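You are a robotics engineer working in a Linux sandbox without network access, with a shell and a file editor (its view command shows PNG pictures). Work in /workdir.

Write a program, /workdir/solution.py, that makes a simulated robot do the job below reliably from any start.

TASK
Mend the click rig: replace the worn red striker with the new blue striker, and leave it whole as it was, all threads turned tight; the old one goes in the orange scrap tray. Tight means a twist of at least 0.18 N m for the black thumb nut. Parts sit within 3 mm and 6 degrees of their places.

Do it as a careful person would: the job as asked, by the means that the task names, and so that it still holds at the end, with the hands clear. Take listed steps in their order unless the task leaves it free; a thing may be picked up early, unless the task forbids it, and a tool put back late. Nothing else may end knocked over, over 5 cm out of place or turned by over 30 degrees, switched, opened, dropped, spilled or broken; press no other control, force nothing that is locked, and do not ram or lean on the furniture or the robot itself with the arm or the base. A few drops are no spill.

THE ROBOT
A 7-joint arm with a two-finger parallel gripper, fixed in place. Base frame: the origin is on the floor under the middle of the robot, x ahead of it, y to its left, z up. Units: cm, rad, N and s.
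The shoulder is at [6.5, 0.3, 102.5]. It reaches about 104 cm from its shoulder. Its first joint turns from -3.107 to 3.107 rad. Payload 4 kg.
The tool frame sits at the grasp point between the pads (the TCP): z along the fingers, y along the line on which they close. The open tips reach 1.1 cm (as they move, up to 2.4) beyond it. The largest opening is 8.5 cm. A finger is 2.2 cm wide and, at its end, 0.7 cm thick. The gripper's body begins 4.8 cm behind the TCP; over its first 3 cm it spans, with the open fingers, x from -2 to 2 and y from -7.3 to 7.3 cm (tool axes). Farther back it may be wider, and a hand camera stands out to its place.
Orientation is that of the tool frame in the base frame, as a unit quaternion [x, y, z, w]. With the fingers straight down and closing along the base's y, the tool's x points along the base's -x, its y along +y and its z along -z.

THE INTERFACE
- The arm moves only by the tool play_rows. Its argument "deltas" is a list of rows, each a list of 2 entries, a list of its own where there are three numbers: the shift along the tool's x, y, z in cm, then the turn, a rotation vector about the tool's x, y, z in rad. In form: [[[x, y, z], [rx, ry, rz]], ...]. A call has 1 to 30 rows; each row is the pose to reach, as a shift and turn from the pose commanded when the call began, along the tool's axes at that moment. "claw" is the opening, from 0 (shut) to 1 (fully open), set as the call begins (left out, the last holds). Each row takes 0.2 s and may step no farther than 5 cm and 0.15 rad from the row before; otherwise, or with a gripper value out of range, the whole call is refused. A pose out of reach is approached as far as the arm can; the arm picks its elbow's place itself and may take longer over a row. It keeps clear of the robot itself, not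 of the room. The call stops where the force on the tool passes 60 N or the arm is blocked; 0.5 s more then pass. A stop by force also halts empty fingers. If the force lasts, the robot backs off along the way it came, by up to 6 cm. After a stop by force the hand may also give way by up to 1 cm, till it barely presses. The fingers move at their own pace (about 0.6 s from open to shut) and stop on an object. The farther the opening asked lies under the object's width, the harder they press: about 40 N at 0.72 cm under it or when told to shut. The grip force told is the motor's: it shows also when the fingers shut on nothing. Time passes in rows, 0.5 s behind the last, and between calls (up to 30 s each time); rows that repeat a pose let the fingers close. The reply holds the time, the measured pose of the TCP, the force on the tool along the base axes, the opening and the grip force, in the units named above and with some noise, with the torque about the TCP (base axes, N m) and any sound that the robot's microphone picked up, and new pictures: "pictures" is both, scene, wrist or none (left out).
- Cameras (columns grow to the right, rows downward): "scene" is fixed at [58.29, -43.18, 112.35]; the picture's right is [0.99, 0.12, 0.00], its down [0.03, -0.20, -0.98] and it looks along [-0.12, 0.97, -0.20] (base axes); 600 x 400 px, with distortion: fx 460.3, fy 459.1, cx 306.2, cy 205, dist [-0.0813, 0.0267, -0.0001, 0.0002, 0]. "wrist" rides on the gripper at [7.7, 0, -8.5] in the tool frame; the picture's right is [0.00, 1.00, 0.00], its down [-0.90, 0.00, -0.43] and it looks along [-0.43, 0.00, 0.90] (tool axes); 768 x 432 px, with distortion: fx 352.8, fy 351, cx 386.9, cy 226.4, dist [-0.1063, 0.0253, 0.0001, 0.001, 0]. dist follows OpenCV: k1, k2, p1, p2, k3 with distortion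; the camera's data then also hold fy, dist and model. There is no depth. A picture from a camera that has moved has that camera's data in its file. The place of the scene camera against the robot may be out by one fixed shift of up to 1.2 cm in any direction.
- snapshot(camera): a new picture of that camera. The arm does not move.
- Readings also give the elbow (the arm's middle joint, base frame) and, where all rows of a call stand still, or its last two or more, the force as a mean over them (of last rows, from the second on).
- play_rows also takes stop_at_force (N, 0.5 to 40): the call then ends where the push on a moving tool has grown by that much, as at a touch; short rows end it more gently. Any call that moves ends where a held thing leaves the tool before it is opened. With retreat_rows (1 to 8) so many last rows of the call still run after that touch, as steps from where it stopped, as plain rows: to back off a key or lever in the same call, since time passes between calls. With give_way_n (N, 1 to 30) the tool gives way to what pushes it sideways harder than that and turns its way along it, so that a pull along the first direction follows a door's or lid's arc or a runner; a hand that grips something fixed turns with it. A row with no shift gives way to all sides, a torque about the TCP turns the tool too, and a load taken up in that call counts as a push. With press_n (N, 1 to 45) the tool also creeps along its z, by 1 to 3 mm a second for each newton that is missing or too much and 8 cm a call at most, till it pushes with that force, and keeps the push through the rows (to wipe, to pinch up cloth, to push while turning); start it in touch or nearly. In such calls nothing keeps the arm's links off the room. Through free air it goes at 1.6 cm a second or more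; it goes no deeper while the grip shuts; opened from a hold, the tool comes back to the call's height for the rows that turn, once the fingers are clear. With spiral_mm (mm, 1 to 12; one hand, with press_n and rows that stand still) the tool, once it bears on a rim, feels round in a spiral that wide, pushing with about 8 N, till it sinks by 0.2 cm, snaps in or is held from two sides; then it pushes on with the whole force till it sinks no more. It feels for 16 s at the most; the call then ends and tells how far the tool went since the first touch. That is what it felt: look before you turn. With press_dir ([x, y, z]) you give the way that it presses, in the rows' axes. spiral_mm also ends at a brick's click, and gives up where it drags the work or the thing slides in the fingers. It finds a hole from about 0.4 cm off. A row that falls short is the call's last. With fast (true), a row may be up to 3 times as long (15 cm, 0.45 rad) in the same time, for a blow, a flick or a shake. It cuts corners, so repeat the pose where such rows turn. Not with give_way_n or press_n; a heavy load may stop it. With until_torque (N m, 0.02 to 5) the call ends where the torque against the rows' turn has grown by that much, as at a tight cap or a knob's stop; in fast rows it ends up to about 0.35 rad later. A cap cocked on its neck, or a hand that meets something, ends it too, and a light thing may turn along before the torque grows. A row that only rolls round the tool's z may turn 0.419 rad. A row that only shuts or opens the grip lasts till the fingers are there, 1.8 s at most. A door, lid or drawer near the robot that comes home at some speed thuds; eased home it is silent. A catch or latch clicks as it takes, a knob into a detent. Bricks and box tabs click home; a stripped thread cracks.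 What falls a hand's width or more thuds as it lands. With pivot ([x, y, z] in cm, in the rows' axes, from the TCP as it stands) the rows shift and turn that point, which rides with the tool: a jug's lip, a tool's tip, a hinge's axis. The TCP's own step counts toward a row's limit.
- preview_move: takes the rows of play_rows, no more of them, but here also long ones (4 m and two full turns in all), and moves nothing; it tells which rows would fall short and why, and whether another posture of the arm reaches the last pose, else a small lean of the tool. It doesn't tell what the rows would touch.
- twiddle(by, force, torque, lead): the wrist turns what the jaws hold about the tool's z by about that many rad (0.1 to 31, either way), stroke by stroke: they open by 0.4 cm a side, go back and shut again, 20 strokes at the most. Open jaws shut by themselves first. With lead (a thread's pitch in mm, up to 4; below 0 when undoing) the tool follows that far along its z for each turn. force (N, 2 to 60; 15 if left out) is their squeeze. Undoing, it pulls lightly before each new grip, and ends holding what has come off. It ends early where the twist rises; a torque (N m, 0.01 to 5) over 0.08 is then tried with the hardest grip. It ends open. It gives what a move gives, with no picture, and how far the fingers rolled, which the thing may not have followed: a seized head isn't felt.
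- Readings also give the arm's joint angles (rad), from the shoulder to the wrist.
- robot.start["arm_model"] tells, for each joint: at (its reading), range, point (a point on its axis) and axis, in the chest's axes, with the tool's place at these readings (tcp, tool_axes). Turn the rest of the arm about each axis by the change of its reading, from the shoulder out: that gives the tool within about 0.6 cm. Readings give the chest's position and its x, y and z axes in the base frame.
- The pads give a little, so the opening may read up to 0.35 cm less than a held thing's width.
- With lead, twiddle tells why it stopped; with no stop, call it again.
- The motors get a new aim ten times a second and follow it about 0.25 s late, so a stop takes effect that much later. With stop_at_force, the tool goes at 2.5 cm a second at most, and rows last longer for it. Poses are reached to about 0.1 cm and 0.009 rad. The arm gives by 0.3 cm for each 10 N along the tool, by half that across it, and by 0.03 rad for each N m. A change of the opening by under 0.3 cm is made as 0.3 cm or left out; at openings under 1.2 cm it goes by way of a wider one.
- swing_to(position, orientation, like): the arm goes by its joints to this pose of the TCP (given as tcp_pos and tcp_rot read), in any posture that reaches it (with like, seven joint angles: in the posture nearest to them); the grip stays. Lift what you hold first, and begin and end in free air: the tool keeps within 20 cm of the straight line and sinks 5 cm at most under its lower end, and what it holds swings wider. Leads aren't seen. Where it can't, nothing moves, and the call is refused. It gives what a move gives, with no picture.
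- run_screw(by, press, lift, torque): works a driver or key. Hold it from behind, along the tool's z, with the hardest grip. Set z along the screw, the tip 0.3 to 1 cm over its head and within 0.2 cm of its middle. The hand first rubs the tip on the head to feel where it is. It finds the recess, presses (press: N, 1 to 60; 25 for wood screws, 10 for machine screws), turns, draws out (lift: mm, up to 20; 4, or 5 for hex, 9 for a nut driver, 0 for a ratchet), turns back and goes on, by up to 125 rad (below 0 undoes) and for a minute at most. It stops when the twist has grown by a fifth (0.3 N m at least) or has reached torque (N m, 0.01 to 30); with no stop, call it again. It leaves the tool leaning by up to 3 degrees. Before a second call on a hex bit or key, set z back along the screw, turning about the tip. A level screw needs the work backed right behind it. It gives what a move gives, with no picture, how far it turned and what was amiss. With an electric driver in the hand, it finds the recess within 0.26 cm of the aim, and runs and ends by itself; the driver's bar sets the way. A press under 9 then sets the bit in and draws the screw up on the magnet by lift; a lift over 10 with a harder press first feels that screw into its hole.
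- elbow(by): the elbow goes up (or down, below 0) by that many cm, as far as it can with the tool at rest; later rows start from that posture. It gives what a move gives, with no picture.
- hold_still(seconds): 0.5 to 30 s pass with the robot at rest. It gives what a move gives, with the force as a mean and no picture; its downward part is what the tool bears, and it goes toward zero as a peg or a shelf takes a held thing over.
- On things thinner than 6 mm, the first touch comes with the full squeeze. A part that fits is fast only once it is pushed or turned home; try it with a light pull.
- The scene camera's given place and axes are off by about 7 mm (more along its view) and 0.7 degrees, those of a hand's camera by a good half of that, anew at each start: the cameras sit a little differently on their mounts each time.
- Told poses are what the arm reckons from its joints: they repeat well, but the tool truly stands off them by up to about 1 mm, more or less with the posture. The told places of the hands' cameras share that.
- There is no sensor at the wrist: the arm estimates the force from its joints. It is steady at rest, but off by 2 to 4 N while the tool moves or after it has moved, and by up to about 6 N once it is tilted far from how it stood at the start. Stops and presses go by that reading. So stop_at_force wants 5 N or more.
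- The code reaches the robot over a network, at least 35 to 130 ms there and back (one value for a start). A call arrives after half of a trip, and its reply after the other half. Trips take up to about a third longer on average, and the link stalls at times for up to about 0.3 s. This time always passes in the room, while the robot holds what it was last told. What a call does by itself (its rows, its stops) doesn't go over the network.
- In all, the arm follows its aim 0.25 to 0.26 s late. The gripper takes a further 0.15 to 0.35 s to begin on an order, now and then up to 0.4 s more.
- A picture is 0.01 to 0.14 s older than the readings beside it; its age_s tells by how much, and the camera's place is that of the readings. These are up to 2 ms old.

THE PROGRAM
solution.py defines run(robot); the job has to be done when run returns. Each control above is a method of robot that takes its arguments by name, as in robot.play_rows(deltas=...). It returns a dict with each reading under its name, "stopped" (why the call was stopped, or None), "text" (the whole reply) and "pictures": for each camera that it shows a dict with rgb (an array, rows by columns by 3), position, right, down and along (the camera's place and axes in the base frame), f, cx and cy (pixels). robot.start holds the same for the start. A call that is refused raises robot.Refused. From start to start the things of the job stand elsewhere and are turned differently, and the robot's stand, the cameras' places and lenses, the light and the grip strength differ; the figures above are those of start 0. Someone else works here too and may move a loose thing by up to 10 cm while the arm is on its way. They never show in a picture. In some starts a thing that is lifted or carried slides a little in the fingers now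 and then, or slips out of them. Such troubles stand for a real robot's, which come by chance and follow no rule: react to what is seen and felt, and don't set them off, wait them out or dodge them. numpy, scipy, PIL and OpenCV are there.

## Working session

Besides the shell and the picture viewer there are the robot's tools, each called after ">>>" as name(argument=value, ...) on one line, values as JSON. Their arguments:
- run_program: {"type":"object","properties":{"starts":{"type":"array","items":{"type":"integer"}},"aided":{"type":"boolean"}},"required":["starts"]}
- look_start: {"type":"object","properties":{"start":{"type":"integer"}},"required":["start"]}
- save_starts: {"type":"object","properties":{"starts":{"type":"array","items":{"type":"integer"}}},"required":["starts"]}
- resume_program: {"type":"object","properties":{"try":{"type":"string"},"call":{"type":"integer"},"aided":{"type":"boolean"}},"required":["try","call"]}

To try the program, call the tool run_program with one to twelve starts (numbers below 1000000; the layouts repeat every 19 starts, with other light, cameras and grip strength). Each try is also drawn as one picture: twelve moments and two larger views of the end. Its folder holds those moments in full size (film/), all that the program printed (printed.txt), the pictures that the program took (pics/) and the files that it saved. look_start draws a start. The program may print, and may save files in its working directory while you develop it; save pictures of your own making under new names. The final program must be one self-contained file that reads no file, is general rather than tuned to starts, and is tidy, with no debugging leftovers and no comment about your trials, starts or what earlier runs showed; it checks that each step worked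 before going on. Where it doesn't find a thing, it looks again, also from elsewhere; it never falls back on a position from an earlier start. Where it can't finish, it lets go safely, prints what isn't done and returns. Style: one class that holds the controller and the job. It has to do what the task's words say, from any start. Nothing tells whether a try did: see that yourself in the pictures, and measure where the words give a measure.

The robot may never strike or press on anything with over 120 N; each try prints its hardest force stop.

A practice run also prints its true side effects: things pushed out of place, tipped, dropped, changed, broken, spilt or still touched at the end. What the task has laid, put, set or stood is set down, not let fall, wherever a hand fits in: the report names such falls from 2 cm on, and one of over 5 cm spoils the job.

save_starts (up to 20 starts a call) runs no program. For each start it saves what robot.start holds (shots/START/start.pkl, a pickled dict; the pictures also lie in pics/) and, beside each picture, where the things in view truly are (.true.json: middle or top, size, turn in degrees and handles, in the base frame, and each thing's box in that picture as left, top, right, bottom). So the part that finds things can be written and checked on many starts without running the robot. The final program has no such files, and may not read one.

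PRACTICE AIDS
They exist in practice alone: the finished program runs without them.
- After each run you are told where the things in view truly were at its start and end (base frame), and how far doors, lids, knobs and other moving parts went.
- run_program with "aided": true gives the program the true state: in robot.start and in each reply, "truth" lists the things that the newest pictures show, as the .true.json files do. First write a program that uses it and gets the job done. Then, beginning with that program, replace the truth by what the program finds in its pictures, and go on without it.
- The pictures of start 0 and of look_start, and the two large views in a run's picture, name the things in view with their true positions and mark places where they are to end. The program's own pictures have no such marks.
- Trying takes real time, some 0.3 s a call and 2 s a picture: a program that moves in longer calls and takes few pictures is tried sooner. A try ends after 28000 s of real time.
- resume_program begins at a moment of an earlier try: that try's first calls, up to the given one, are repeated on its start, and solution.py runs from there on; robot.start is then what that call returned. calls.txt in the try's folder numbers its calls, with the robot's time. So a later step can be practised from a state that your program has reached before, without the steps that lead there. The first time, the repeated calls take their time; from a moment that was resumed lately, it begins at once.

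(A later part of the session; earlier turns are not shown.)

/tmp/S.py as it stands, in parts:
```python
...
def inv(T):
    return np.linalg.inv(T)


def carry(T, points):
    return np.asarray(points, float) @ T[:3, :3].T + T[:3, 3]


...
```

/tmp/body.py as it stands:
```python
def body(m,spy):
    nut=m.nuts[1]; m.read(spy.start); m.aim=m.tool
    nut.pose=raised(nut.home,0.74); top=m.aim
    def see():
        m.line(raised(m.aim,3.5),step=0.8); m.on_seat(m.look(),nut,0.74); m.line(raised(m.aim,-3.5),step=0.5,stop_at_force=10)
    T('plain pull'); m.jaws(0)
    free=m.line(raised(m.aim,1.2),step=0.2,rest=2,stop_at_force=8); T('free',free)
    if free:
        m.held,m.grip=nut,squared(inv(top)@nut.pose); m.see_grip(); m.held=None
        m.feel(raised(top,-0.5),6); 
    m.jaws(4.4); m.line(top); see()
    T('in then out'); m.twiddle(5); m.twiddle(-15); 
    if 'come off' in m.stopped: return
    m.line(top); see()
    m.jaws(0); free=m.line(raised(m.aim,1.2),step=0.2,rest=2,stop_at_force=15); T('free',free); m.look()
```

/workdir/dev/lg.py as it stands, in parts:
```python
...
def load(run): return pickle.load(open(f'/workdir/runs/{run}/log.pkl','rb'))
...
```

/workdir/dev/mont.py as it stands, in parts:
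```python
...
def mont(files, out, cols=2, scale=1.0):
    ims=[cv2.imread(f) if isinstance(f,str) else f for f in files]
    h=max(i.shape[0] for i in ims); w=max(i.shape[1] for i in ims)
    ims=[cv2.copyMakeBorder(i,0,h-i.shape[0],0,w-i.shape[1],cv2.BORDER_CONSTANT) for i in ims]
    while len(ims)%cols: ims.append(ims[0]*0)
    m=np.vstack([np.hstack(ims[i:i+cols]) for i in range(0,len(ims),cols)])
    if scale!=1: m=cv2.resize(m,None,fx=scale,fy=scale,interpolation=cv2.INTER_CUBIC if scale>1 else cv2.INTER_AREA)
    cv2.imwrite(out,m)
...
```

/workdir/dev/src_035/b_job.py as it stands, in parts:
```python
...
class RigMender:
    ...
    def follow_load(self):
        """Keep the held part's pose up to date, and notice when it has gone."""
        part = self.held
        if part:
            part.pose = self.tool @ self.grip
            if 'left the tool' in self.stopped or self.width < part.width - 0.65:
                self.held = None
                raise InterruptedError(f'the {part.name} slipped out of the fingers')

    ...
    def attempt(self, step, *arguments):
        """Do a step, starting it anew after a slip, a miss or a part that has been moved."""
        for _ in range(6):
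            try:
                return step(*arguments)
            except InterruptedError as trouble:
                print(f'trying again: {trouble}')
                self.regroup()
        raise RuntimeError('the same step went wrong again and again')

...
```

View /workdir/runs/035_start803/film.png

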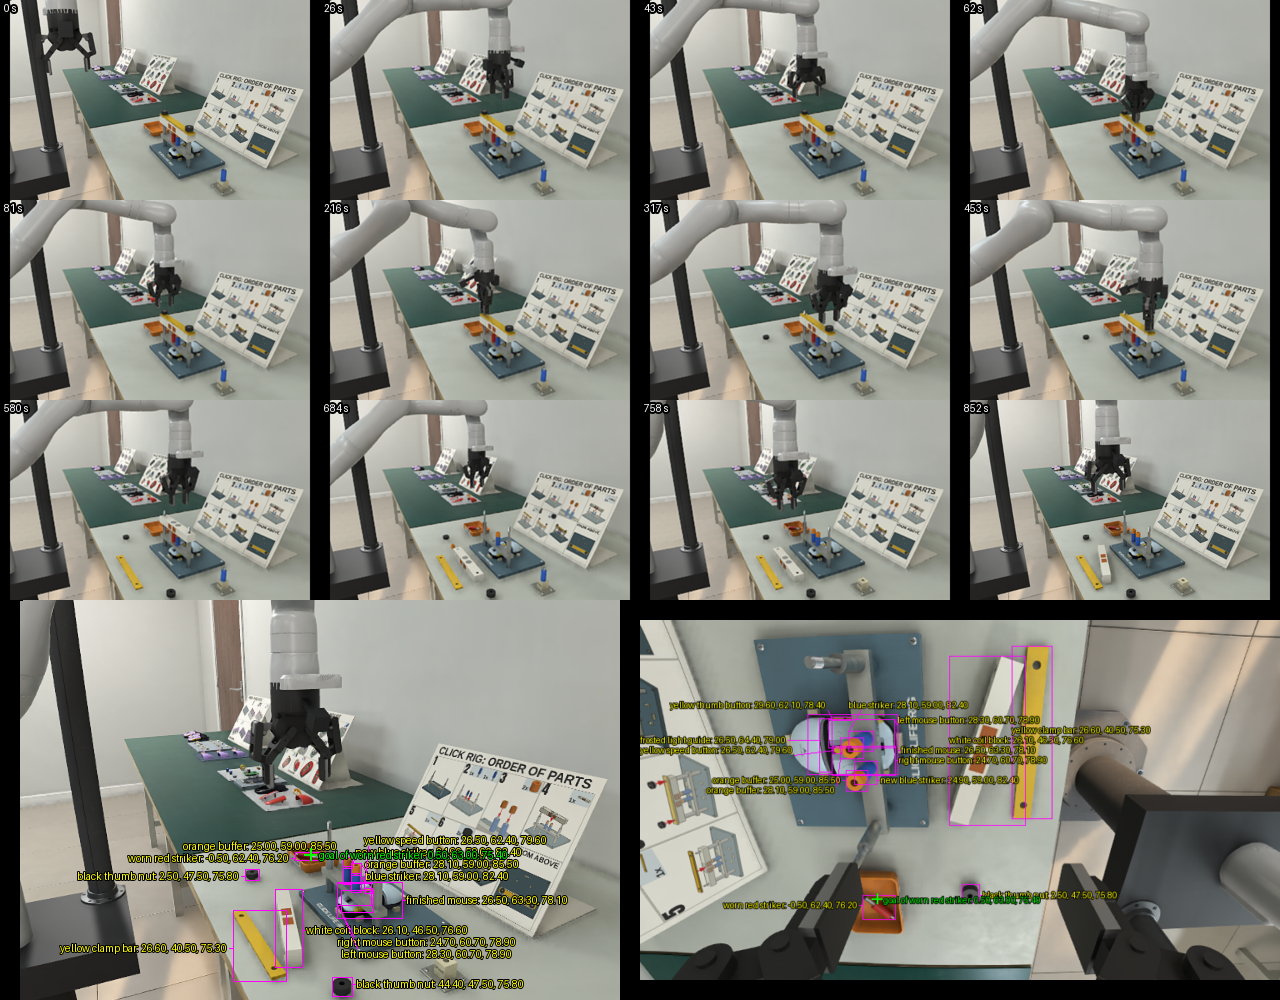

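```bash
cd /workdir && cat src/a_vision.py; ls runs/035_start803/pics | tail -30 | tr '\n' ' '; ls runs/035_start804/pics | tail -40 | tr '\n' ' ';  ls runs/035_start808/pics | tail -16 | tr '\n' ' '
```

```text
"""Mend the click rig: strip it down, swap the red striker for the spare, and build it up again.

Units are cm, rad, N and s. Poses are 4 x 4 frames in the robot's base frame. The rig's frame
lies on the table under the middle of the clamp bar, x along the bar, y towards the plate's back.
"""
from itertools import combinations, product
from types import SimpleNamespace

import cv2
import numpy as np
from scipy.optimize import least_squares
from scipy.spatial.transform import Rotation


# ---------------------------------------------------------------- frames

def frame(place=(0, 0, 0), turn=(0, 0, 0)):
    """A frame from a place and a rotation vector."""
    T = np.eye(4)
    T[:3, :3] = Rotation.from_rotvec(turn).as_matrix()
    T[:3, 3] = place
    return T


def nudge(six):
    return frame(six[:3], six[3:6])


def spin(angle):
    return frame(turn=(0, 0, angle))


def pitch(angle):
    return frame(turn=(0, angle, 0))


def inv(T):
    return np.linalg.inv(T)


def carry(T, points):
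    return np.asarray(points, float) @ T[:3, :3].T + T[:3, 3]


def rotvec(T):
    return Rotation.from_matrix(T[:3, :3]).as_rotvec()


def heading(T):
    return np.arctan2(T[1, 0], T[0, 0])


def wrap(angle, period=2 * np.pi):
    return (angle + period / 2) % period - period / 2


def moved(T, shift):
    """T shifted along the base axes."""
    return frame(shift) @ T


def raised(T, height):
    return moved(T, (0, 0, height))


def apart(A, B):
    return np.linalg.norm(A[:3, 3] - B[:3, 3])


DOWN = frame(turn=(np.pi, 0, 0))
YAWS = np.arange(24) * np.pi / 12


# ---------------------------------------------------------------- shapes
# A shape lists convex point sets with their colours, the foremost first.
# None marks a piece that only hides others; a 'hole' hides nothing.

def box(x, y, z):
    return np.array(list(product(x, y, z)), float)


def drum(radius, z, x=0.0):
    turn = np.linspace(0, 2 * np.pi, 40, endpoint=False)
    return np.array([(x + radius * np.cos(t), radius * np.sin(t), h) for h in z for t in turn])


def placed(T, shape):
    return [(carry(T, solid), colour) for solid, colour in shape]


def striker_shape(colour):
    return [(drum(0.3, (5.7, 6.6)), None), (drum(0.77, (2.2, 5.7)), colour), (drum(0.3, (0, 2.2)), None)]


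def lying_striker_shape(colour):
    """With its pins and its tip, dark when worn, which tell its ends apart."""
    return [(drum(0.77, (2.3, 5.7)), colour), (drum(0.36, (0.1, 0.6)), 'black' if colour == 'red' else 'white'),
            (drum(0.33, (0.6, 2.3)), 'steel'), (drum(0.28, (5.7, 6.45)), 'steel')]


def holes(height):
    return [(drum(0.47, [height], x), 'hole') for x in (-STUD_X, STUD_X)]


STUD_X, STRIKER_X = 8.8, 1.6
STRIKER_Z, BUFFER_Z, BLOCK_Z, BAR_Z, NUT_Z, RIG_TOP = 4.1, 9.8, 11.4, 14.0, 14.6, 16.2
BAR_TOP, SPARE_Z, TRAY_FLOOR = 14.6, 0.7, 0.4

KNOB = [(drum(1.355, (0.45, 1.58)), 'black')]
COLLAR = [(drum(0.413, [0]), 'hole'), (drum(0.78, (0, 0.45)), 'brass')]
NUT = [(drum(0.413, [1.58]), 'hole')] + KNOB
BAR = holes(0.6) + [(box((-10.76, 10.76), (-1.18, 1.18), (0, 0.6)), 'yellow')]
BLOCK = holes(2.6) + [(box((-10.08, 10.08), (-1.575, 1.575), [2.6]), 'white'),
                      (box((-10.1, 10.1), (-1.6, 1.6), (0, 2.6)), None)]
BUFFER = [(drum(0.35, [1.4]), 'hole'), (drum(0.79, (-0.04, 1.4)), 'orange')]
TRAY = [(box((-5.86, 5.86), (-4.37, 4.37), (0, 2.42)), 'orange')]
RIG = (placed(frame((-STUD_X, 0, NUT_Z)), KNOB) + placed(frame((STUD_X, 0, NUT_Z)), KNOB)
       + placed(frame((0, 0, BAR_Z)), BAR[2:]) + placed(frame((0, 0, BLOCK_Z)), BLOCK[3:])
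       + [(box((-10.2, 10.2), (-1.3, 1.3), (1, BLOCK_Z)), None), (box((-12, 12), (-5.5, 13.5), (0, 1)), 'slate')])


def finger_reach(width):
    """How far the finger tips stand beyond the TCP at this opening."""
    return 2.4 + 5.7 * (np.sqrt(1 - (width / 11.4 - 0.104) ** 2) - 0.9946)


def finger_solids(width):
    tip, solids = finger_reach(width), []
    for side in (-1, 1):
        y = side * (width / 2 + np.array([0, 0.8, 1.5, 2.7]))
        solids.append(np.r_[box((-1.15, 1.15), y[:2], [tip]), box((-1.15, 1.15), y[[0, 2]], (tip - 1.2, tip - 4))])
        solids.append(np.r_[box((-1.5, 1.5), y[[0, 3]], [tip - 3.7]), box((-2, 2), (y[0], side * 7.3), [-4.8])])
    return solids


# ---------------------------------------------------------------- pictures

def balanced(rgb):
    """The picture scaled so that its lighter greys, mostly the table, come out neutral and equally bright."""
    pixels = rgb[::4, ::4].reshape(-1, 3)
    greys = pixels[np.ptp(pixels, axis=1) <= 0.25 * pixels.max(1)]
    if len(greys) < 50:
        return rgb
    level = greys.sum(1)
    low, high = np.percentile(level, (55, 85))
    return rgb * (170 / np.maximum(greys[(level >= low) & (level <= high)].mean(0), 20))


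def make_view(picture):
    eye = np.eye(4)
    axes = np.array([picture['right'], picture['down'], picture['along']], float).T
    eye[:3, :3] = Rotation.from_matrix(axes).as_matrix()
    eye[:3, 3] = picture['position']
    lens = np.array([[picture['f'], 0, picture['cx']], [0, picture.get('fy', picture['f']), picture['cy']], [0, 0, 1]])
    rgb = balanced(cv2.GaussianBlur(picture['rgb'].astype(np.float32), (0, 0), 0.6))
    return SimpleNamespace(rgb=rgb, told=eye, eye=eye, lens=lens, hand=[],
                           dist=np.array(picture.get('dist', np.zeros(5)), float))


def project(view, points, eye=None):
    eye = view.eye if eye is None else eye
    local = (np.asarray(points, float) - eye[:3, 3]) @ eye[:3, :3]
    depth = np.maximum(local[..., 2], 0.5)
    x, y = local[..., 0] / depth, local[..., 1] / depth
    k1, k2, p1, p2, k3 = view.dist
    r = np.minimum(x * x + y * y, 2.5)
    gain = 1 + r * (k1 + r * (k2 + r * k3))
    u = x * gain + 2 * p1 * x * y + p2 * (r + 2 * x * x)
    v = y * gain + 2 * p2 * x * y + p1 * (r + 2 * y * y)
    return np.stack([u * view.lens[0, 0] + view.lens[0, 2], v * view.lens[1, 1] + view.lens[1, 2]], -1)


def on_level(view, pixels, z):
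    """Where the rays of these pixels meet the level plane at height z."""
    flat = cv2.undistortPoints(np.asarray(pixels, float).reshape(-1, 1, 2), view.lens, view.dist)[:, 0]
    rays = np.c_[flat, np.ones(len(flat))] @ view.eye[:3, :3].T
    return view.eye[:3, 3] + rays * ((z - view.eye[2, 3]) / np.minimum(rays[:, 2], -1e-3))[:, None]


def sample(image, pixels):
    grid = pixels.reshape(len(pixels), -1, 2).astype(np.float32)
    values = cv2.remap(image, grid[..., 0], grid[..., 1], cv2.INTER_LINEAR, borderMode=cv2.BORDER_REPLICATE)
    return values.reshape(pixels.shape[:-1] + image.shape[2:])


def ramp(value, low, high):
    return np.clip((value - low) / (high - low), 0, 1)


def likeness(rgb, colour):
    """How well balanced pixels fit a colour's name, from 0 to 1."""
    r, g, b = rgb[..., 0], rgb[..., 1], rgb[..., 2]
    top = np.maximum(np.maximum(r, g), b) + 6
    warm, hue = ramp((r - b) / top, 0.4, 0.58), (g - b) / np.maximum(r - b, 1)
    if colour == 'yellow':
        return warm * ramp(hue, 0.56, 0.66)
    if colour == 'brass':
        return warm * ramp(hue, 0.4, 0.5)
    if colour == 'orange':
        return warm * ramp(hue, 0.13, 0.22) * ramp(hue, 0.62, 0.53)
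    if colour == 'red':
        return warm * ramp(hue, 0.2, 0.1)
    if colour == 'blue':
        return ramp((b - r) / top, 0.4, 0.55) * ramp((b - g) / top, 0.28, 0.4)
    if colour == 'slate':
        return ramp((b - r) / top, 0.1, 0.22) * ramp((b - g) / top, 0.36, 0.27) * ramp(top, 190, 160)
    return ramp(top, 110, 80) * ramp((top - np.minimum(np.minimum(r, g), b)) / top, 0.5, 0.35)


def covered(view, solids, margin=3):
    """Mask of the pixels behind these convex solids (base frame)."""
    mask = np.zeros(view.rgb.shape[:2], np.uint8)
    for solid in solids:
        mates = solid[:, None] if len(solid) < 20 else np.roll(solid, len(solid) // 2, axis=0)
        dense = np.linspace(solid, mates, 5).reshape(-1, 3)
        dense = dense[(dense - view.eye[:3, 3]) @ view.eye[:3, 2] > 0.5]
        if len(dense):
            cv2.fillConvexPoly(mask, cv2.convexHull(np.clip(project(view, dense), -3000, 3000).astype(np.int32)), 1)
    return cv2.dilate(mask, np.ones((2 * margin + 1,) * 2, np.uint8)) > 0


def patches(mask, least, most=40):
    """The pixels (column, row) of each connected patch of a mask, the largest first."""
    count, labels, stats, _ = cv2.connectedComponentsWithStats(mask.astype(np.uint8))
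    order = [k for k in 1 + np.argsort(-stats[1:, 4]) if stats[k, 4] >= least]
    return [np.argwhere(labels == k)[:, ::-1] for k in order[:most]]


def colour_patches(view, colour, least=20):
    return patches((likeness(view.rgb, colour) > 0.5) & ~covered(view, view.hand), least)


def span(points):
    """Middle, heading and length of a longish cloud of points on a level."""
    middle = points.mean(0)
    axis = np.linalg.svd(points[:, :2] - middle[:2], full_matrices=False)[2][0]
    along = (points[:, :2] - middle[:2]) @ axis
    middle[:2] += axis * (along.max() + along.min()) / 2
    return middle, np.arctan2(axis[1], axis[0]), np.ptp(along)


def outline(view, pose, solid, hidden, spacing=4.0):
    """Visible points on a convex solid's outline (in its own frame), and their outward normals."""
    local = carry(inv(view.eye) @ pose, solid)
    flat = view.lens[0, 0] * local[:, :2] / np.maximum(local[:, 2:], 0.5)
    ring = cv2.convexHull(flat.astype(np.float32), returnPoints=False)[:, 0]
    ring = np.r_[ring, ring[0]]
    run = np.r_[0, np.cumsum(np.linalg.norm(np.diff(flat[ring], axis=0), axis=1))]
    at = np.linspace(0, run[-1], int(np.clip(run[-1] / spacing, 16, 240)), endpoint=False)
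    points, ahead = (np.stack([np.interp(a, run, solid[ring, k]) for k in range(3)], 1) for a in (at, at + 0.2))
    pixels = project(view, carry(pose, points))
    along = project(view, carry(pose, ahead)) - pixels
    normals = along[:, ::-1] * (1, -1) / np.maximum(np.linalg.norm(along, axis=1), 1e-9)[:, None]
    keep = np.all((pixels > 3) & (pixels < np.array(hidden.shape[::-1]) - 4), axis=1)
    keep[keep] = ~hidden[pixels[keep, 1].astype(int), pixels[keep, 0].astype(int)]
    return points[keep], normals[keep]


def outlines(view, pose, shape, blockers=()):
    """Points, normals and colour of each visible outline of a shape."""
    hidden, found = covered(view, list(view.hand) + list(blockers)), []
    for solid, colour in shape:
        if colour:
            found.append((*outline(view, pose, solid, hidden), colour))
        if colour != 'hole':
            hidden = hidden | covered(view, [carry(pose, solid)])
    return [entry for entry in found if len(entry[0])]


def edge_strength(inner, outer, colour):
    """How strongly two colours, from either side of an outline, speak for a thing's edge."""
    if colour == 'hole':
        return ramp((outer - inner).mean(-1), 0, 40)
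    step = ramp(np.linalg.norm(outer - inner, axis=-1), 3, 40)
    if colour == 'steel':
        return step
    if colour == 'white':
        return step * ramp((inner - outer).mean(-1), -12, 4)
    return step * likeness(inner, colour) * (1 - 0.9 * likeness(outer, colour))


def find_edges(view, pixels, normals, colour, reach):
    """Offsets along the normals to the thing's edge, finer than a pixel, and their weights."""
    t = np.arange(-reach - 2.5, reach + 2.6, 0.5)
    line = pixels[:, None] + t[None, :, None] * normals[:, None]
    side = normals[:, None, ::-1] * (1, -1)
    colours = (sample(view.rgb, line - side) + sample(view.rgb, line) + sample(view.rgb, line + side)) / 3
    strength = edge_strength(colours[:, :-10], colours[:, 10:], colour)
    slope = np.linalg.norm(colours[:, 7:-3] - colours[:, 3:-7], axis=-1)
    best = np.argmax(strength * np.sqrt(slope) * (1 - 0.3 * np.abs(t[5:-5]) / reach), axis=1)
    rows = np.arange(len(pixels))
    window = colours[rows[:, None], best[:, None] + np.arange(11)]
    step = window[:, -1] - window[:, 0]
    share = np.einsum('ntc,nc->nt', window - window[:, :1], step) / np.maximum((step ** 2).sum(1), 1)[:, None]
    return t[best + 10] - 0.5 * (np.clip(share, -0.2, 1.2).sum(1) - 0.5), strength[rows, best]


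def fit(views, pose, shape, freedom, blockers=(), mount_freedom=(0,) * 6, reaches=(8, 4, 2.5)):
    """Refine a thing's pose on its outlines in the views.

    freedom: how far the pose may be out (three shifts, three turns, in its own frame).
    mount_freedom: the same for the camera on its mount, which is then fitted too.
    reaches: how many pixels to either side an edge is sought, round by round.
    """
    sigma = np.r_[freedom, mount_freedom].astype(float)
    free, x, eyes = sigma > 0, np.zeros(12), [view.eye for view in views]
    views = [SimpleNamespace(**vars(view)) for view in views]

    def misfit(values):
        y = np.zeros(12)
        y[free] = values
        at, fix = pose @ nudge(y), nudge(y[6:])
        return np.concatenate([((project(views[k], carry(at, points), eyes[k] @ fix) - goal) * normals).sum(1)
                               for k, points, normals, goal, _ in marks])

    for reach in reaches:
        at, marks = pose @ nudge(x), []
        for k, view in enumerate(views):
            view.eye = eyes[k] @ nudge(x[6:])
            for points, normals, colour in outlines(view, at, shape, blockers):
                pixels = project(view, carry(at, points))
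                offset, weight = find_edges(view, pixels, normals, colour, reach)
                if colour == 'hole':
                    weight[weight > 0.2] *= 3
                marks.append((k, points, normals, pixels + offset[:, None] * normals, weight))
        if not marks:
            return SimpleNamespace(pose=pose, mount=np.eye(4), match=0.0, count=0, sought=0)
        weight, scale = np.concatenate([mark[4] for mark in marks]), reach / 4
        for _ in range(4):
            trust = np.sqrt(weight / (1 + (misfit(x[free]) / scale) ** 2))
            x[free] = least_squares(lambda v: np.r_[trust * misfit(v), v / sigma[free]], x[free],
                                    x_scale=sigma[free], method='lm', max_nfev=40).x
    good = (np.abs(misfit(x[free])) < 1.2) & (weight > 0.2)
    return SimpleNamespace(pose=pose @ nudge(x), mount=nudge(x[6:]),
                           match=good.mean(), count=good.sum(), sought=len(good))


def spot_rig(view):
    """The rig's rough pose from one picture: the yellow bar's length gives its distance, the plate its back."""
    best, eye = None, view.eye[:3, 3]
    for patch in colour_patches(view, 'yellow', 60)[:5]:
        middle, yaw, length = span(on_level(view, patch, eye[2] - 1))
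        middle = eye + (middle - eye) * 22 / length
        if np.hypot(*middle[:2]) > 130:
            continue
        for turn in (yaw, yaw + np.pi):
            guess = frame(middle - (0, 0, BAR_TOP), (0, 0, turn))
            found = fit([view], guess, RIG, (4, 4, 4, 0, 0, 0.15), reaches=(24, 12, 6, 3))
            if found.match > 0.62 and found.count > 60 and (best is None or found.match > best.match):
                best = found
    return best


def dark_spots(view, level):
    """Places on a level where the picture shows a small dark spot, such as a hole."""
    grey = view.rgb.mean(-1)
    size = int(1.8 * view.lens[0, 0] / (view.eye[2, 3] - level)) | 1
    around = cv2.morphologyEx(grey, cv2.MORPH_CLOSE, np.ones((size, size), np.uint8))
    mask = (around > 140) & (grey < 0.68 * around) & ~covered(view, view.hand)
    spots = [on_level(view, patch, level) for patch in patches(mask, 12, 150)]
    return [spot.mean(0) for spot in spots if 0.4 < span(spot)[2] < 1.5]


def hole_pairs(view, level, distance):
    """Pairs of holes on a level, that far apart and with a light surface between them."""
    for first, second in combinations(dark_spots(view, level), 2):
        if abs(np.linalg.norm(first - second) - distance) < 0.7:
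            between = sample(view.rgb, project(view, np.linspace(first, second, 30)[2:-2]))
            if np.mean(between.min(-1) > 135) > 0.75:
                yield np.array([first, second])


def is_bare(view, points, blockers):
    """Whether these points of the table are mostly in sight and all of one plain grey."""
    pixels = np.rint(project(view, points)).astype(int)
    hidden = covered(view, list(view.hand) + list(blockers))
    pixels = pixels[np.all((pixels >= 0) & (pixels < hidden.shape[::-1]), axis=1)]
    pixels = pixels[~hidden[pixels[:, 1], pixels[:, 0]]]
    if len(pixels) < len(points) / 3:
        return False
    colours = view.rgb[pixels[:, 1], pixels[:, 0]]
    plain = (np.ptp(colours, axis=1) < 35) & (colours.mean(1) > 0.6 * np.median(colours))
    return np.median(colours) > 100 and plain.mean() > 0.985
256_wrist.json 256_wrist.png 266_wrist.json 266_wrist.png 270_wrist.json 270_wrist.png 274_wrist.json 274_wrist.png 278_wrist.json 278_wrist.png 283_wrist.json 283_wrist.png 287_wrist.json 287_wrist.png 291_wrist.json 291_wrist.png 295_wrist.json 295_wrist.png 299_wrist.json 299_wrist.png 303_wrist.json 303_wrist.png 307_wrist.json 307_wrist.png 311_wrist.json 311_wrist.png 316_wrist.json 316_wrist.png 320_wrist.json 320_wrist.png 337_wrist.json 337_wrist.png 341_wrist.json 341_wrist.png 354_wrist.json 354_wrist.png 358_wrist.json 358_wrist.png 367_wrist.json 367_wrist.png 370_wrist.json 370_wrist.png 382_wrist.json 382_wrist.png 386_wrist.json 386_wrist.png 390_wrist.json 390_wrist.png 394_wrist.json 394_wrist.png 399_wrist.json 399_wrist.png 403_wrist.json 403_wrist.png 407_wrist.json 407_wrist.png 411_wrist.json 411_wrist.png 415_wrist.json 415_wrist.png 419_wrist.json 419_wrist.png 423_wrist.json 423_wrist.png 427_wrist.json 427_wrist.png 431_wrist.json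 431_wrist.png 435_wrist.json 435_wrist.png 196_wrist.json 196_wrist.png 199_wrist.json 199_wrist.png 203_wrist.json 203_wrist.png 215_wrist.json 215_wrist.png 221_wrist.json 221_wrist.png 228_wrist.json 228_wrist.png 234_wrist.json 234_wrist.png 240_wrist.json 240_wrist.png 
```

View /workdir/runs/035_start804/film.png

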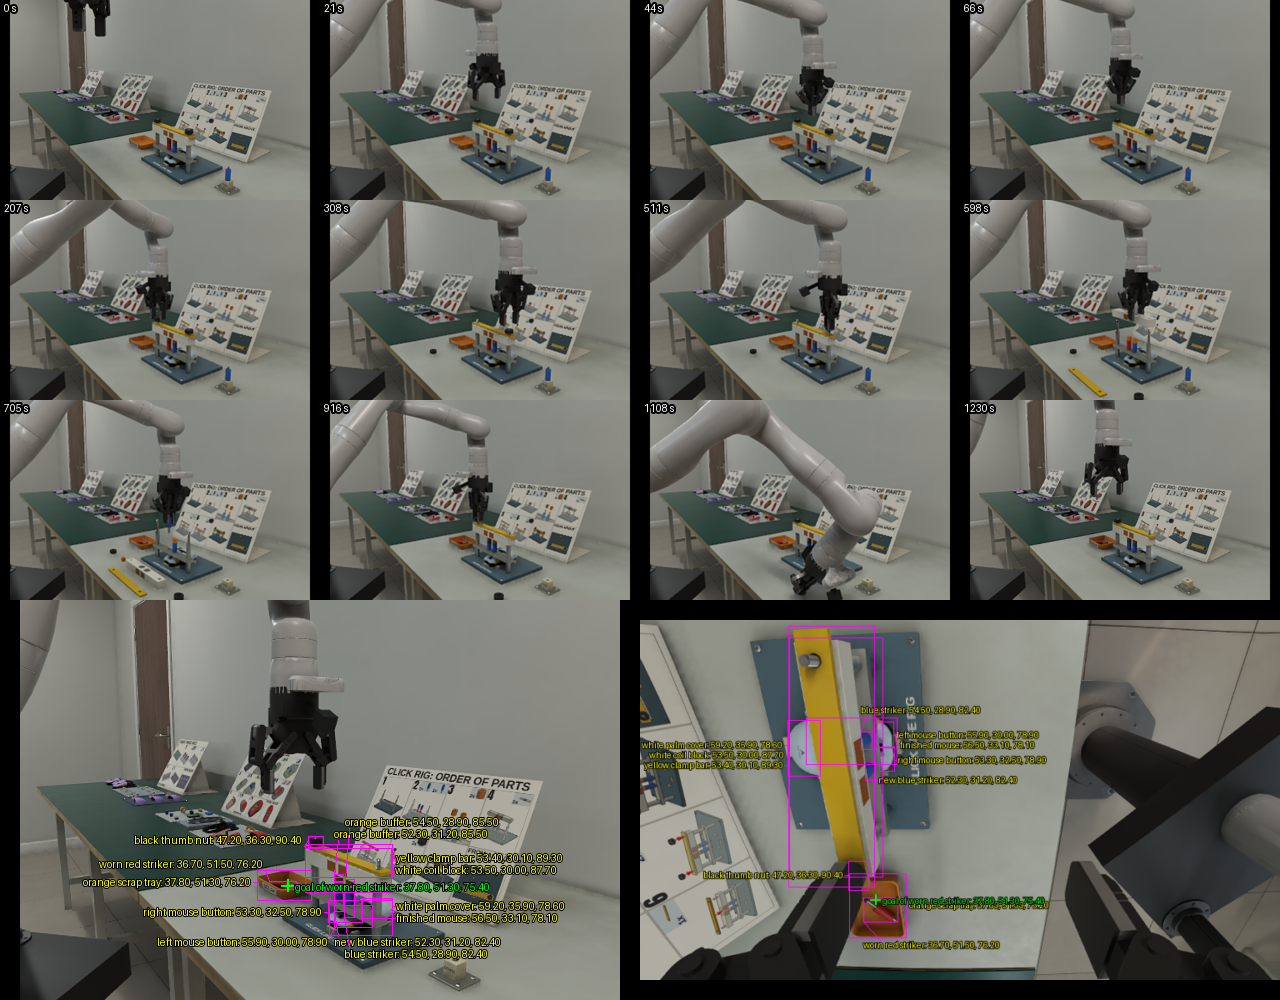

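View /workdir/runs/035_start808/film.png

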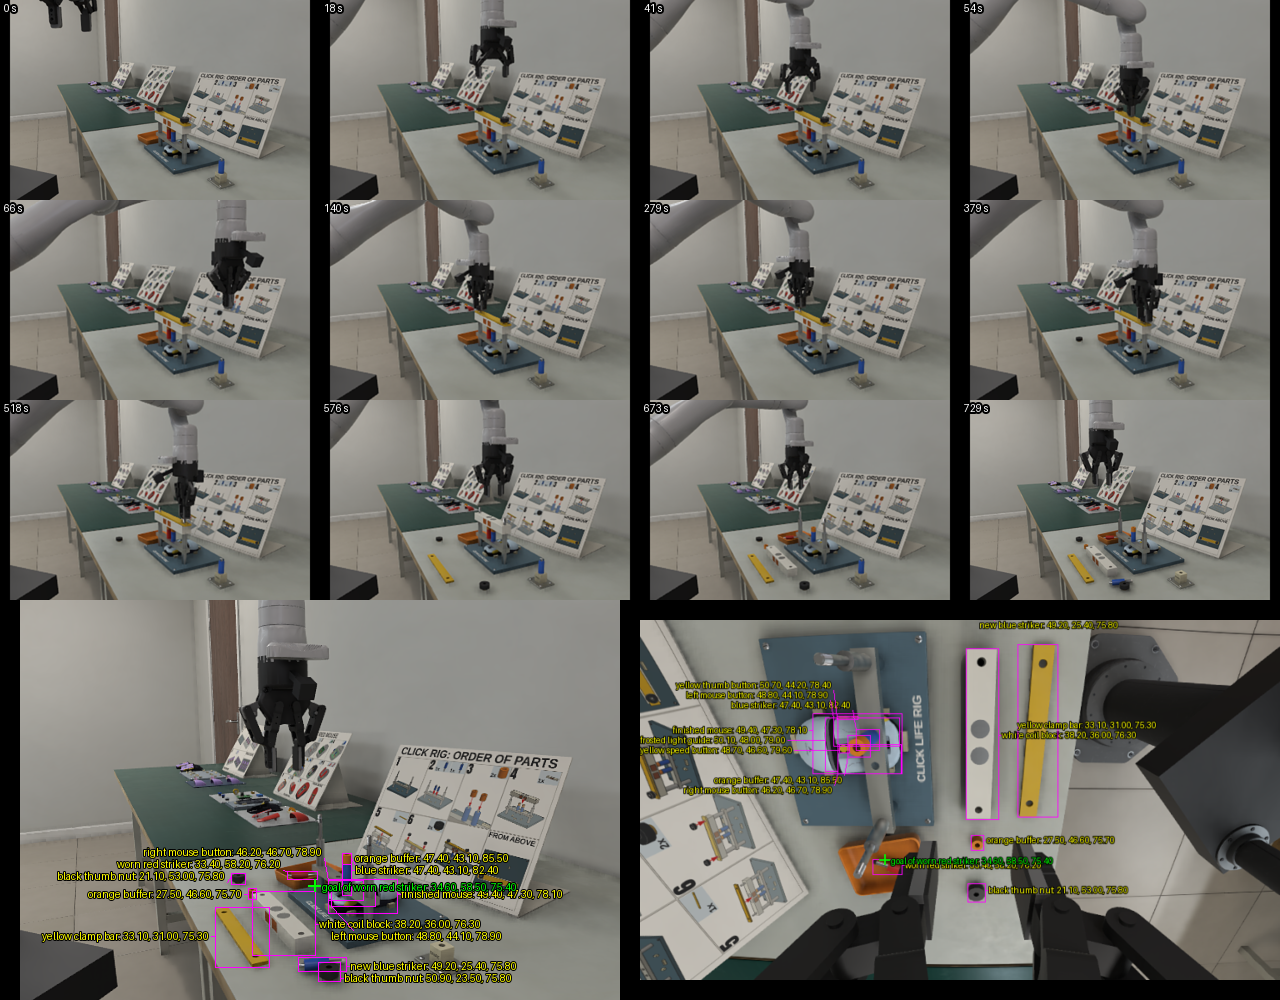

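```bash
cd /workdir && sed -n 300,372p runs/035_start804/calls.txt | awk '{printf "%s %s %s; ", $1,$2,$4}'; echo; echo; sed -n 225,256p runs/035_start803/calls.txt | awk '{printf "%s %s %s; ", $1,$2,$4}'; echo; echo; sed -n 175,222p runs/035_start808/calls.txt | awk '{printf "%s %s %s; ", $1,$2,$4}'; cat dev/mont.py; cat dev/drops.py; cat dev/res.py
```

```text
300 1063.1 twiddle; 301 1064.8 play_rows; 302 1064.9 snapshot; 303 1065.8 play_rows; 304 1068.2 swing_to; 305 1069.3 hold_still; 306 1069.4 snapshot; 307 1070.7 play_rows; 308 1071.9 swing_to; 309 1074.5 play_rows; 310 1074.5 snapshot; 311 1075.9 play_rows; 312 1078.3 play_rows; 313 1080.1 play_rows; 314 1081.5 play_rows; 315 1082.6 play_rows; 316 1082.7 preview_move; 317 1083.9 play_rows; 318 1085.2 play_rows; 319 1087.0 play_rows; 320 1088.6 play_rows; 321 1089.5 swing_to; 322 1090.6 hold_still; 323 1090.7 snapshot; 324 1093.8 play_rows; 325 1096.0 swing_to; 326 1098.7 play_rows; 327 1098.8 snapshot; 328 1102.9 play_rows; 329 1105.2 play_rows; 330 1106.6 play_rows; 331 1108.0 play_rows; 332 1110.2 play_rows; 333 1110.3 preview_move; 334 1116.1 play_rows; 335 1116.2 snapshot; 336 1116.8 preview_move; 337 1117.9 play_rows; 338 1118.0 snapshot; 339 1120.1 play_rows; 340 1120.2 preview_move; 341 1121.6 play_rows; 342 1132.7 swing_to; 343 1134.8 swing_to; 344 1136.1 play_rows; 345 1137.9 play_rows; 346 1138.7 play_rows; 347 1141.2 swing_to; 348 1142.3 hold_still; 349 1142.4 snapshot; 350 1146.3 swing_to; 351 1147.9 play_rows; 352 1148.9 hold_still; 353 1149.0 snapshot; 354 1151.5 swing_to; 355 1152.3 play_rows; 356 1153.4 hold_still; 357 1153.5 snapshot; 358 1158.7 swing_to; 359 1159.5 play_rows; 360 1160.6 hold_still; 361 1160.6 snapshot; 362 1165.4 swing_to; 363 1166.1 play_rows; 364 1167.2 hold_still; 365 1167.3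 snapshot; 366 1171.0 swing_to; 367 1171.7 play_rows; 368 1172.8 hold_still; 369 1172.9 snapshot; 370 1177.7 swing_to; 371 1178.5 play_rows; 372 1179.6 hold_still; 

225 764.6 play_rows; 226 764.7 snapshot; 227 766.2 play_rows; 228 769.2 play_rows; 229 770.9 play_rows; 230 771.0 snapshot; 231 772.8 play_rows; 232 773.9 play_rows; 233 774.0 preview_move; 234 775.6 play_rows; 235 776.9 play_rows; 236 778.5 play_rows; 237 779.5 play_rows; 238 780.4 swing_to; 239 781.5 hold_still; 240 781.6 snapshot; 241 784.7 swing_to; 242 786.8 play_rows; 243 787.9 hold_still; 244 788.0 snapshot; 245 790.1 swing_to; 246 790.9 play_rows; 247 792.0 hold_still; 248 792.1 snapshot; 249 794.2 swing_to; 250 795.0 play_rows; 251 796.1 hold_still; 252 796.2 snapshot; 253 798.8 swing_to; 254 799.5 play_rows; 255 800.6 hold_still; 256 800.7 snapshot; 

175 678.5 snapshot; 176 679.4 play_rows; 177 680.5 swing_to; 178 682.5 play_rows; 179 682.5 snapshot; 180 683.8 play_rows; 181 687.0 play_rows; 182 688.3 play_rows; 183 691.1 play_rows; 184 691.2 preview_move; 185 693.4 play_rows; 186 694.5 play_rows; 187 696.1 play_rows; 188 697.4 play_rows; 189 698.4 swing_to; 190 699.4 hold_still; 191 699.5 snapshot; 192 701.1 play_rows; 193 701.9 play_rows; 194 703.4 play_rows; 195 704.3 swing_to; 196 705.4 hold_still; 197 705.4 snapshot; 198 707.0 play_rows; 199 707.7 play_rows; 200 709.3 play_rows; 201 710.2 swing_to; 202 711.2 hold_still; 203 711.3 snapshot; 204 712.8 play_rows; 205 713.6 play_rows; 206 715.1 play_rows; 207 716.1 swing_to; 208 717.1 hold_still; 209 717.2 snapshot; 210 718.9 play_rows; 211 719.7 play_rows; 212 721.3 play_rows; 213 722.3 swing_to; 214 723.3 hold_still; 215 723.4 snapshot; 216 725.2 play_rows; 217 726.0 play_rows; 218 727.6 play_rows; 219 729.3 swing_to; import sys, cv2, numpy as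 np
def mont(files, out, cols=2, scale=1.0):
    ims=[cv2.imread(f) if isinstance(f,str) else f for f in files]
    h=max(i.shape[0] for i in ims); w=max(i.shape[1] for i in ims)
    ims=[cv2.copyMakeBorder(i,0,h-i.shape[0],0,w-i.shape[1],cv2.BORDER_CONSTANT) for i in ims]
    while len(ims)%cols: ims.append(ims[0]*0)
    m=np.vstack([np.hstack(ims[i:i+cols]) for i in range(0,len(ims),cols)])
    if scale!=1: m=cv2.resize(m,None,fx=scale,fy=scale,interpolation=cv2.INTER_CUBIC if scale>1 else cv2.INTER_AREA)
    cv2.imwrite(out,m)
if __name__=='__main__':
    mont(sys.argv[4:], sys.argv[1], int(sys.argv[2]), float(sys.argv[3]))
import sys,re,glob
for f in sorted(glob.glob(f'/workdir/runs/{sys.argv[1]}_start*/trace.txt')):
    L=open(f).read().split('\n'); print('##',f.split('/')[-2]); on=False; snap=None; seen=[]; none=0
    for l in L:
        m=re.match(r'\[(\d+)\] snap',l)
        if m: snap=m[1]
        if l.startswith('>>> DROP') or ('slipped' in l and not on): on=True; n=0; print(re.sub(' +',' ',l)); continue
        if l.startswith('=== step'): on=False
        if on and 'sight' in l and 'tray' not in l:
            if l.endswith('None'): none+=1; first=snap if none==1 else first; continue
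            n+=1
            if n<=int(sys.argv[2]): print('  ',(f'({none} None from {first})' if none else ''),snap,re.sub(' +',' ',re.sub(r'.*?(standing|lying|upturned)',r'\1',l)))
            none=0
    if none: print('  ',none,'None from',first)
"""usage: res.py RUN STEP body.py -> builds solution.py that runs body(m, spy) from RUN's state at STEP"""
import sys,pickle,numpy as np
run,step=sys.argv[1],int(sys.argv[2])
call,blob=pickle.load(open(f'/workdir/runs/{run}/states.pkl','rb'))[step]
v=pickle.loads(blob); ls=lambda a: None if a is None else np.array(a).tolist()
arm={k:ls(x) for k,x in v['arm'].items() if not isinstance(x,str)}
parts={p.name:dict(pose='home' if p.pose is not None and p.pose is p.home else ls(p.pose),home=ls(p.home),socket=ls(p.socket),spot=p.spot,foot=p.foot) for p in v['parts']}
src=''.join(open(f'/workdir/src/{f}').read() for f in ('a_vision.py','b_job.py','c_dev.py'))
src+=f'''
ARM={arm!r}; STATE={dict(rig=ls(v['rig']),mount=ls(v['mount']),aim=ls(v['aim']),tool=ls(v['tool']))!r}; PARTS={parts!r}; WIDTH={v['width']}
{open(sys.argv[3]).read()}
def run(robot):
    robot.start['arm_model']=ARM
    if 'tcp_pos' not in robot.start or 'chest axes' not in robot.start: robot.start.update(robot.hold_still(seconds=0.5))
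    spy=Spy(robot); m=spy.m=_Mender(spy); instrument(spy,m)
    for k,x in STATE.items(): setattr(m,k,np.array(x))
    for p in m.parts:
        d=PARTS[p.name]; arr=lambda a: None if a is None else np.array(a)
        p.home,p.socket,p.foot=arr(d['home']),arr(d['socket']),d['foot']; p.spot=d['spot'] or p.spot
        p.pose=p.home if d['pose']=='home' else arr(d['pose'])
    try: body(m,spy)
    except Exception: T(traceback.format_exc())
    pickle.dump((spy.log,(m.rig,m.mount)),open('log.pkl','wb')); pickle.dump(spy.states, open('states.pkl', 'wb'))
'''
open('/workdir/solution.py','w').write(src); print('resume at call',call)
```

```bash
cd /workdir && for r in 014 020 022 023 033 035; do for d in runs/${r}_start*; do t=$(grep -v 'rig is mended' $d/printed.txt | sed 's/trying again: //; s/ out of the fingers//; s/Not done.*//' | uniq -c | awk '{$1=($1>1?$1"x":""); print}' | tr '\n' ';'); [ -n "$t" ] && echo "${d#runs/}: $t"; done; done
```

```text
014_start312:  the left thumb nut slipped;5x the left thumb nut is no longer where it was seen; stopped: the same step went wrong again and again.;
014_start319:  the clamp bar slipped; the buffer is no longer where it was seen; stopped: the buffer is nowhere to be seen.;
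020_start421: 2x the clamp bar slipped;
020_start422:  the right thumb nut slipped;
020_start424:  the fingers missed the clamp bar;
020_start425:  the nut is not between the fingers;
020_start426:  the buffer slipped; stopped: the buffer is nowhere to be seen.;
020_start430:  the clamp bar slipped;
020_start433:  the right thumb nut slipped;
022_start513:  the clamp bar slipped;
022_start517:  the buffer is no longer where it was seen; the right thumb nut slipped;
023_start600:  the fingers missed the clamp bar;
023_start601:  the clamp bar slipped;
023_start605:  the clamp bar slipped; the right thumb nut slipped;
023_start607: 6x the arm met something on its way; stopped: the same step went wrong again and again.; could not withdraw: the arm met something on its way;
023_start608:  the new striker slipped; the coil block is no longer where it was seen;
033_start701:  the coil block is no longer where it was seen;
033_start702: 6x the arm has no way to a pose; stopped: the same step went wrong again and again.;
033_start705:  the coil block slipped;
033_start708: 2x the coil block slipped;
033_start711:  the right thumb nut slipped;
035_start702:  the right thumb nut slipped;
035_start800:  the coil block is no longer where it was seen;
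035_start801:  the new striker has shifted in the fingers;
035_start803:  the coil block slipped; stopped: the coil block is nowhere to be seen.;
035_start804:  the clamp bar slipped;2x the right thumb nut slipped; stopped: the right thumb nut is nowhere to be seen.;
035_start807:  the left thumb nut slipped;
035_start808:  the new striker slipped;5x there is no room to take the new striker; stopped: the same step went wrong again and again.;
035_start816:  the buffer is no longer where it was seen; the buffer has shifted in the fingers;
```

```bash
cd /workdir && cat > dev/slips.py <<'E'
import sys, pickle, glob; sys.path.insert(0,'/tmp')
from S import *
for f in sorted(glob.glob('runs/*/log.pkl')):
    try: log,cal=pickle.load(open(f,'rb'))
    except Exception: continue
    if cal is None or cal[0] is None: continue
    rig=cal[0]
    for k,(n,kw,r) in enumerate(log):
        if n!='preview_move' and 'left the tool' in (r.get('stopped') or ''):
            j=k
            while j>0 and not ((log[j][0]=='play_rows' and 'claw' in log[j][1]) or log[j][0]=='twiddle'): j-=1
            p0=carry(inv(rig),log[j][2]['tcp_pos']); p=carry(inv(rig),r['tcp_pos'])
            print(f.split('/')[1],k,n[:5],f"w{log[j][2]['width']:.1f}",'from',p0.round(0),'at',p.round(0),f"dt {r['time']-log[j][2]['time']:.1f}", r.get('sound',''), [l for l in r['text'].split('\n') if 'sound' in l or 'thud' in l])
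E
python3 dev/slips.py | cut -c1-170; cat dev/e5.py | head -70; ls dev/*.py | xargs grep -l DROP
```

```text
013_start192 376 play_ w2.4 from [  2. -18.   3.] at [  2. -18.  11.] dt 2.9  []
013_start196 99 play_ w2.4 from [ 2.  0. 17.] at [ 2. -0. 20.] dt 2.6  []
013_start197 97 swing w2.4 from [ 2. -0. 17.] at [ 2. -6. 23.] dt 5.0  ['heard: thud']
013_start197 285 swing w3.2 from [-22. -11.   3.] at [-9. -3. 23.] dt 5.2  []
014_start312 53 play_ w2.8 from [-9. -0. 19.] at [ 18. -12.  14.] dt 19.1  ['heard: thud']
014_start319 95 play_ w2.4 from [ 2. -0. 17.] at [ 2. -0. 20.] dt 2.6  []
016_start313 517 swing w1.1 from [-18. -17.   3.] at [-3. -1. 23.] dt 5.8  ['heard: thud, thud']
017_start313 83 play_ w2.6 from [-23. -11.   3.] at [-25. -12.  14.] dt 12.4  ['heard: thud']
018_start106 49 swing w2.8 from [-9.  0. 19.] at [-20.  -8.  21.] dt 12.4  ['heard: thud']
018_start111 192 swing w1.6 from [-2.  0. 10.] at [-19.   4.  25.] dt 6.0  ['heard: thud']
020_start421 271 play_ w2.4 from [  2. -18.   3.] at [  2. -18.   4.] dt 2.3  []
020_start421 287 play_ w2.4 from [  2. -19.   3.] at [  2. -19.  18.] dt 3.4  []
020_start422 74 swing w2.8 from [ 9. -0. 19.] at [ 18. -12.  23.] dt 5.8  ['heard: thud']
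020_start426 225 swing w1.3 from [-15. -12.   3.] at [-9. -5. 23.] dt 5.4  ['heard: thud']
020_start430 266 play_ w2.4 from [  2. -18.   3.] at [  2. -19.   4.] dt 1.6  []
020_start433 82 play_ w2.8 from [ 9. -0. 19.] at [ 18. -12.   6.] dt 10.1  []
022_start513 95 play_ w2.4 from [ 2. -0. 17.] at [ 2. -8. 12.] dt 4.7  []
022_start517 328 play_ w2.7 from [ 18. -11.   3.] at [14. -7. 11.] dt 4.0  []
Y = 0
def lay(s, x, y, z, w, key):
    O = s.O(Y)
    s.swing(s.W(x, y, 99), O)
    s.go(s.W(x, y, z + 0.8), O, pictures='wrist')
    s.go(s.W(x, y, z - 0.4), O, stop_at_force=5, step=0.15); s.snap(); s.truth(key)
    at = s.p.copy()
    s.claw(w, 'wrist'); s.truth(key)
    s.go(s.W(x, y, z + 4), O, pictures='wrist', hold=1); s.truth(key)
    s.go(s.W(x, y, 99), O, pictures='wrist')
    return at

def fetch(s, at, w, wg, key):
    O = s.O(Y)
    s.swing(np.r_[at[:2], 99], O)
    s.go(at + [0, 0, 4], O, claw=w / 8.5, pictures='wrist', hold=1); s.truth(key)
    s.go(at + [0, 0, 0.03], O, step=0.5, hold=2)
    s.claw(wg, 'wrist')
    s.go(np.r_[at[:2], 99], O, pictures='wrist'); s.truth(key)

def seat(s, x, y, z0, z1, key):
    O = s.O(Y)
    s.swing(s.W(x, y, 99), O)
    s.go(s.W(x, y, z0 + 3), O, pictures='wrist', hold=2)
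    s.go(s.W(x, y, z0), O, step=0.5, pictures='both', hold=2); s.truth(key)
    r = s.go(s.W(x, y, z1 - 0.4), O, stop_at_force=6, step=0.2, pictures='both'); s.truth(key)
    if s.p[2] > z1 + 0.2:
        s.rel((0, 0, 0), hold=2, press_n=10, spiral_mm=4, pictures='both'); s.truth(key)
        if s.p[2] > z1 + 0.2:
            s.go(np.r_[s.p[:2], z1 - 0.4], stop_at_force=10, step=0.2, pictures='both'); s.truth(key)

def run(robot):
    s = Dev(robot)
    try:
        s.autoframe()
        s.swing(s.W(0, 0, 104), s.O(0)); s.snap()
        for yaw, x, y in [(0, 0, 0), (180, 0, 0), (90, 0, 0), (90, 0, -10)]:
            s.swing(s.W(x, y, 100), s.O(yaw)); s.rel((0, 0, 0), pictures='wrist')
        s.claw(4.4)
        nuts = []
        for x, py in [(-8.8, -13), (8.8, -20)]:
            s.swing(s.W(x, 0, 99), s.O(Y))
            s.go(s.W(x, 0, 95), s.O(Y), pictures='wrist', hold=1)
            s.go(s.W(x, 0, 92.35), s.O(Y), step=0.5, hold=2, pictures='wrist')
            for k in range(6):
                r = s.call('twiddle', by=-31, lead=-1.25, force=30)
                if r['finger_force'] > 3: break
            s.go(s.cp + [0, 0, 2], step=0.5, pictures='wrist'); s.truth('nut')
            s.go(s.cp + [0, 0, 3.5])
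            nuts.append(lay(s, 17, py, 77.85, 4.4, 'nut'))
        s.swing(s.W(1.5, 0, 99), s.O(0))
        s.go(s.W(1.5, 0, 95), s.O(0), pictures='wrist', hold=1)
        s.go(s.W(1.5, 0, 91), s.O(0), stop_at_force=5, step=0.2, claw=3.4 / 8.5)
        s.go(s.W(1.5, 0, 91.55), s.O(0), hold=2)
        s.claw(0, 'wrist')
        s.go(s.W(1.5, 0, 95), s.O(0), step=0.3, stop_at_force=10, pictures='both'); s.truth('bar')
        s.go(s.W(1.5, 0, 99), s.O(0))
        bar = lay(s, 1.5, -21, 77.5, 4.4, 'bar')
        s.swing(s.W(1.5, 0, 99), s.O(0))
        s.go(s.W(1.5, 0, 95), s.O(0), pictures='wrist', claw=0.6, hold=1)
        s.go(s.W(1.5, 0, 89.5), s.O(0), step=0.5, hold=2)
        s.claw(0, 'wrist')
        s.go(s.W(1.5, 0, 96), s.O(0), step=0.3, stop_at_force=10, pictures='both'); s.truth('block')
        s.go(s.W(1.5, 0, 99), s.O(0))
        block = lay(s, 1.5, -13, 78.1, 5.0, 'block')
        s.swing(s.W(-1.6, 0, 99), s.O(0))
        s.go(s.W(-1.6, 0, 95), s.O(0), pictures='wrist', claw=0.4, hold=1)
        s.go(s.W(-1.6, 0, 90), s.O(0), pictures='both', hold=1)
        s.go(s.W(-1.6, 0, 87.45), s.O(0), step=0.5, hold=2)
        s.claw(1.25, 'both')
dev/drops.py
dev/x3.py
dev/x4.py
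```

```bash
cd /workdir && python3 - <<'E'
import sys; sys.path.insert(0,'dev')
from mont import mont
import glob
fs=sorted(glob.glob('runs/035_start803/pics/*_wrist.png'),key=lambda f:int(f.split('/')[-1].split('_')[0]))
n=[f.split('/')[-1][:3] for f in fs]; print(n[-20:])
mont([f for f in fs if f.split('/')[-1][:3] in n[-15:-9]],'/tmp/m.png',2,1.0)
E
cat dev/x4.py
```

```text
['237', '240', '243', '248', '252', '256', '266', '270', '274', '278', '283', '287', '291', '295', '299', '303', '307', '311', '316', '320']

_instrument = instrument
def instrument(spy, m):
    _instrument(spy, m)
    rng = np.random.default_rng(int(spy.start['pictures']['scene']['rgb'].astype(np.int64).sum()))
    steps = rng.choice([1, 2, 3, 4, 6, 7, 8, 9, 10, 11, 12, 13], 3, replace=False, p=np.array([2, 2, 1, 2, 2, 2, 3, 2, 1, 2, 1, 1]) / 21)
    left = {int(k): rng.uniform(3, 45) for k in steps}; T('DROPS', left)
    def hook(name):
        f = getattr(m, name)
        def g(goal, *a, **k):
            step = len(spy.states) - 1
            if m.held is not None and step in left:
                d = apart(goal, m.aim)
                if d > left[step]:
                    way = inv(m.aim) @ goal; share = left.pop(step) / d
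                    f(m.aim @ frame(way[:3, 3] * share, rotvec(way) * share), *a, **k)
                    T('>>> DROP', m.held.name, (inv(m.rig) @ m.held.pose)[:3, 3])
                    spy.play_rows(deltas=[[[0, 0, 0], [0, 0, 0]]], claw=(m.width + 0.5) / 8.5)
                    m.jaws(0)
                else:
                    left[step] -= d
            return f(goal, *a, **k)
        setattr(m, name, g)
    hook('line'); hook('swing')
```

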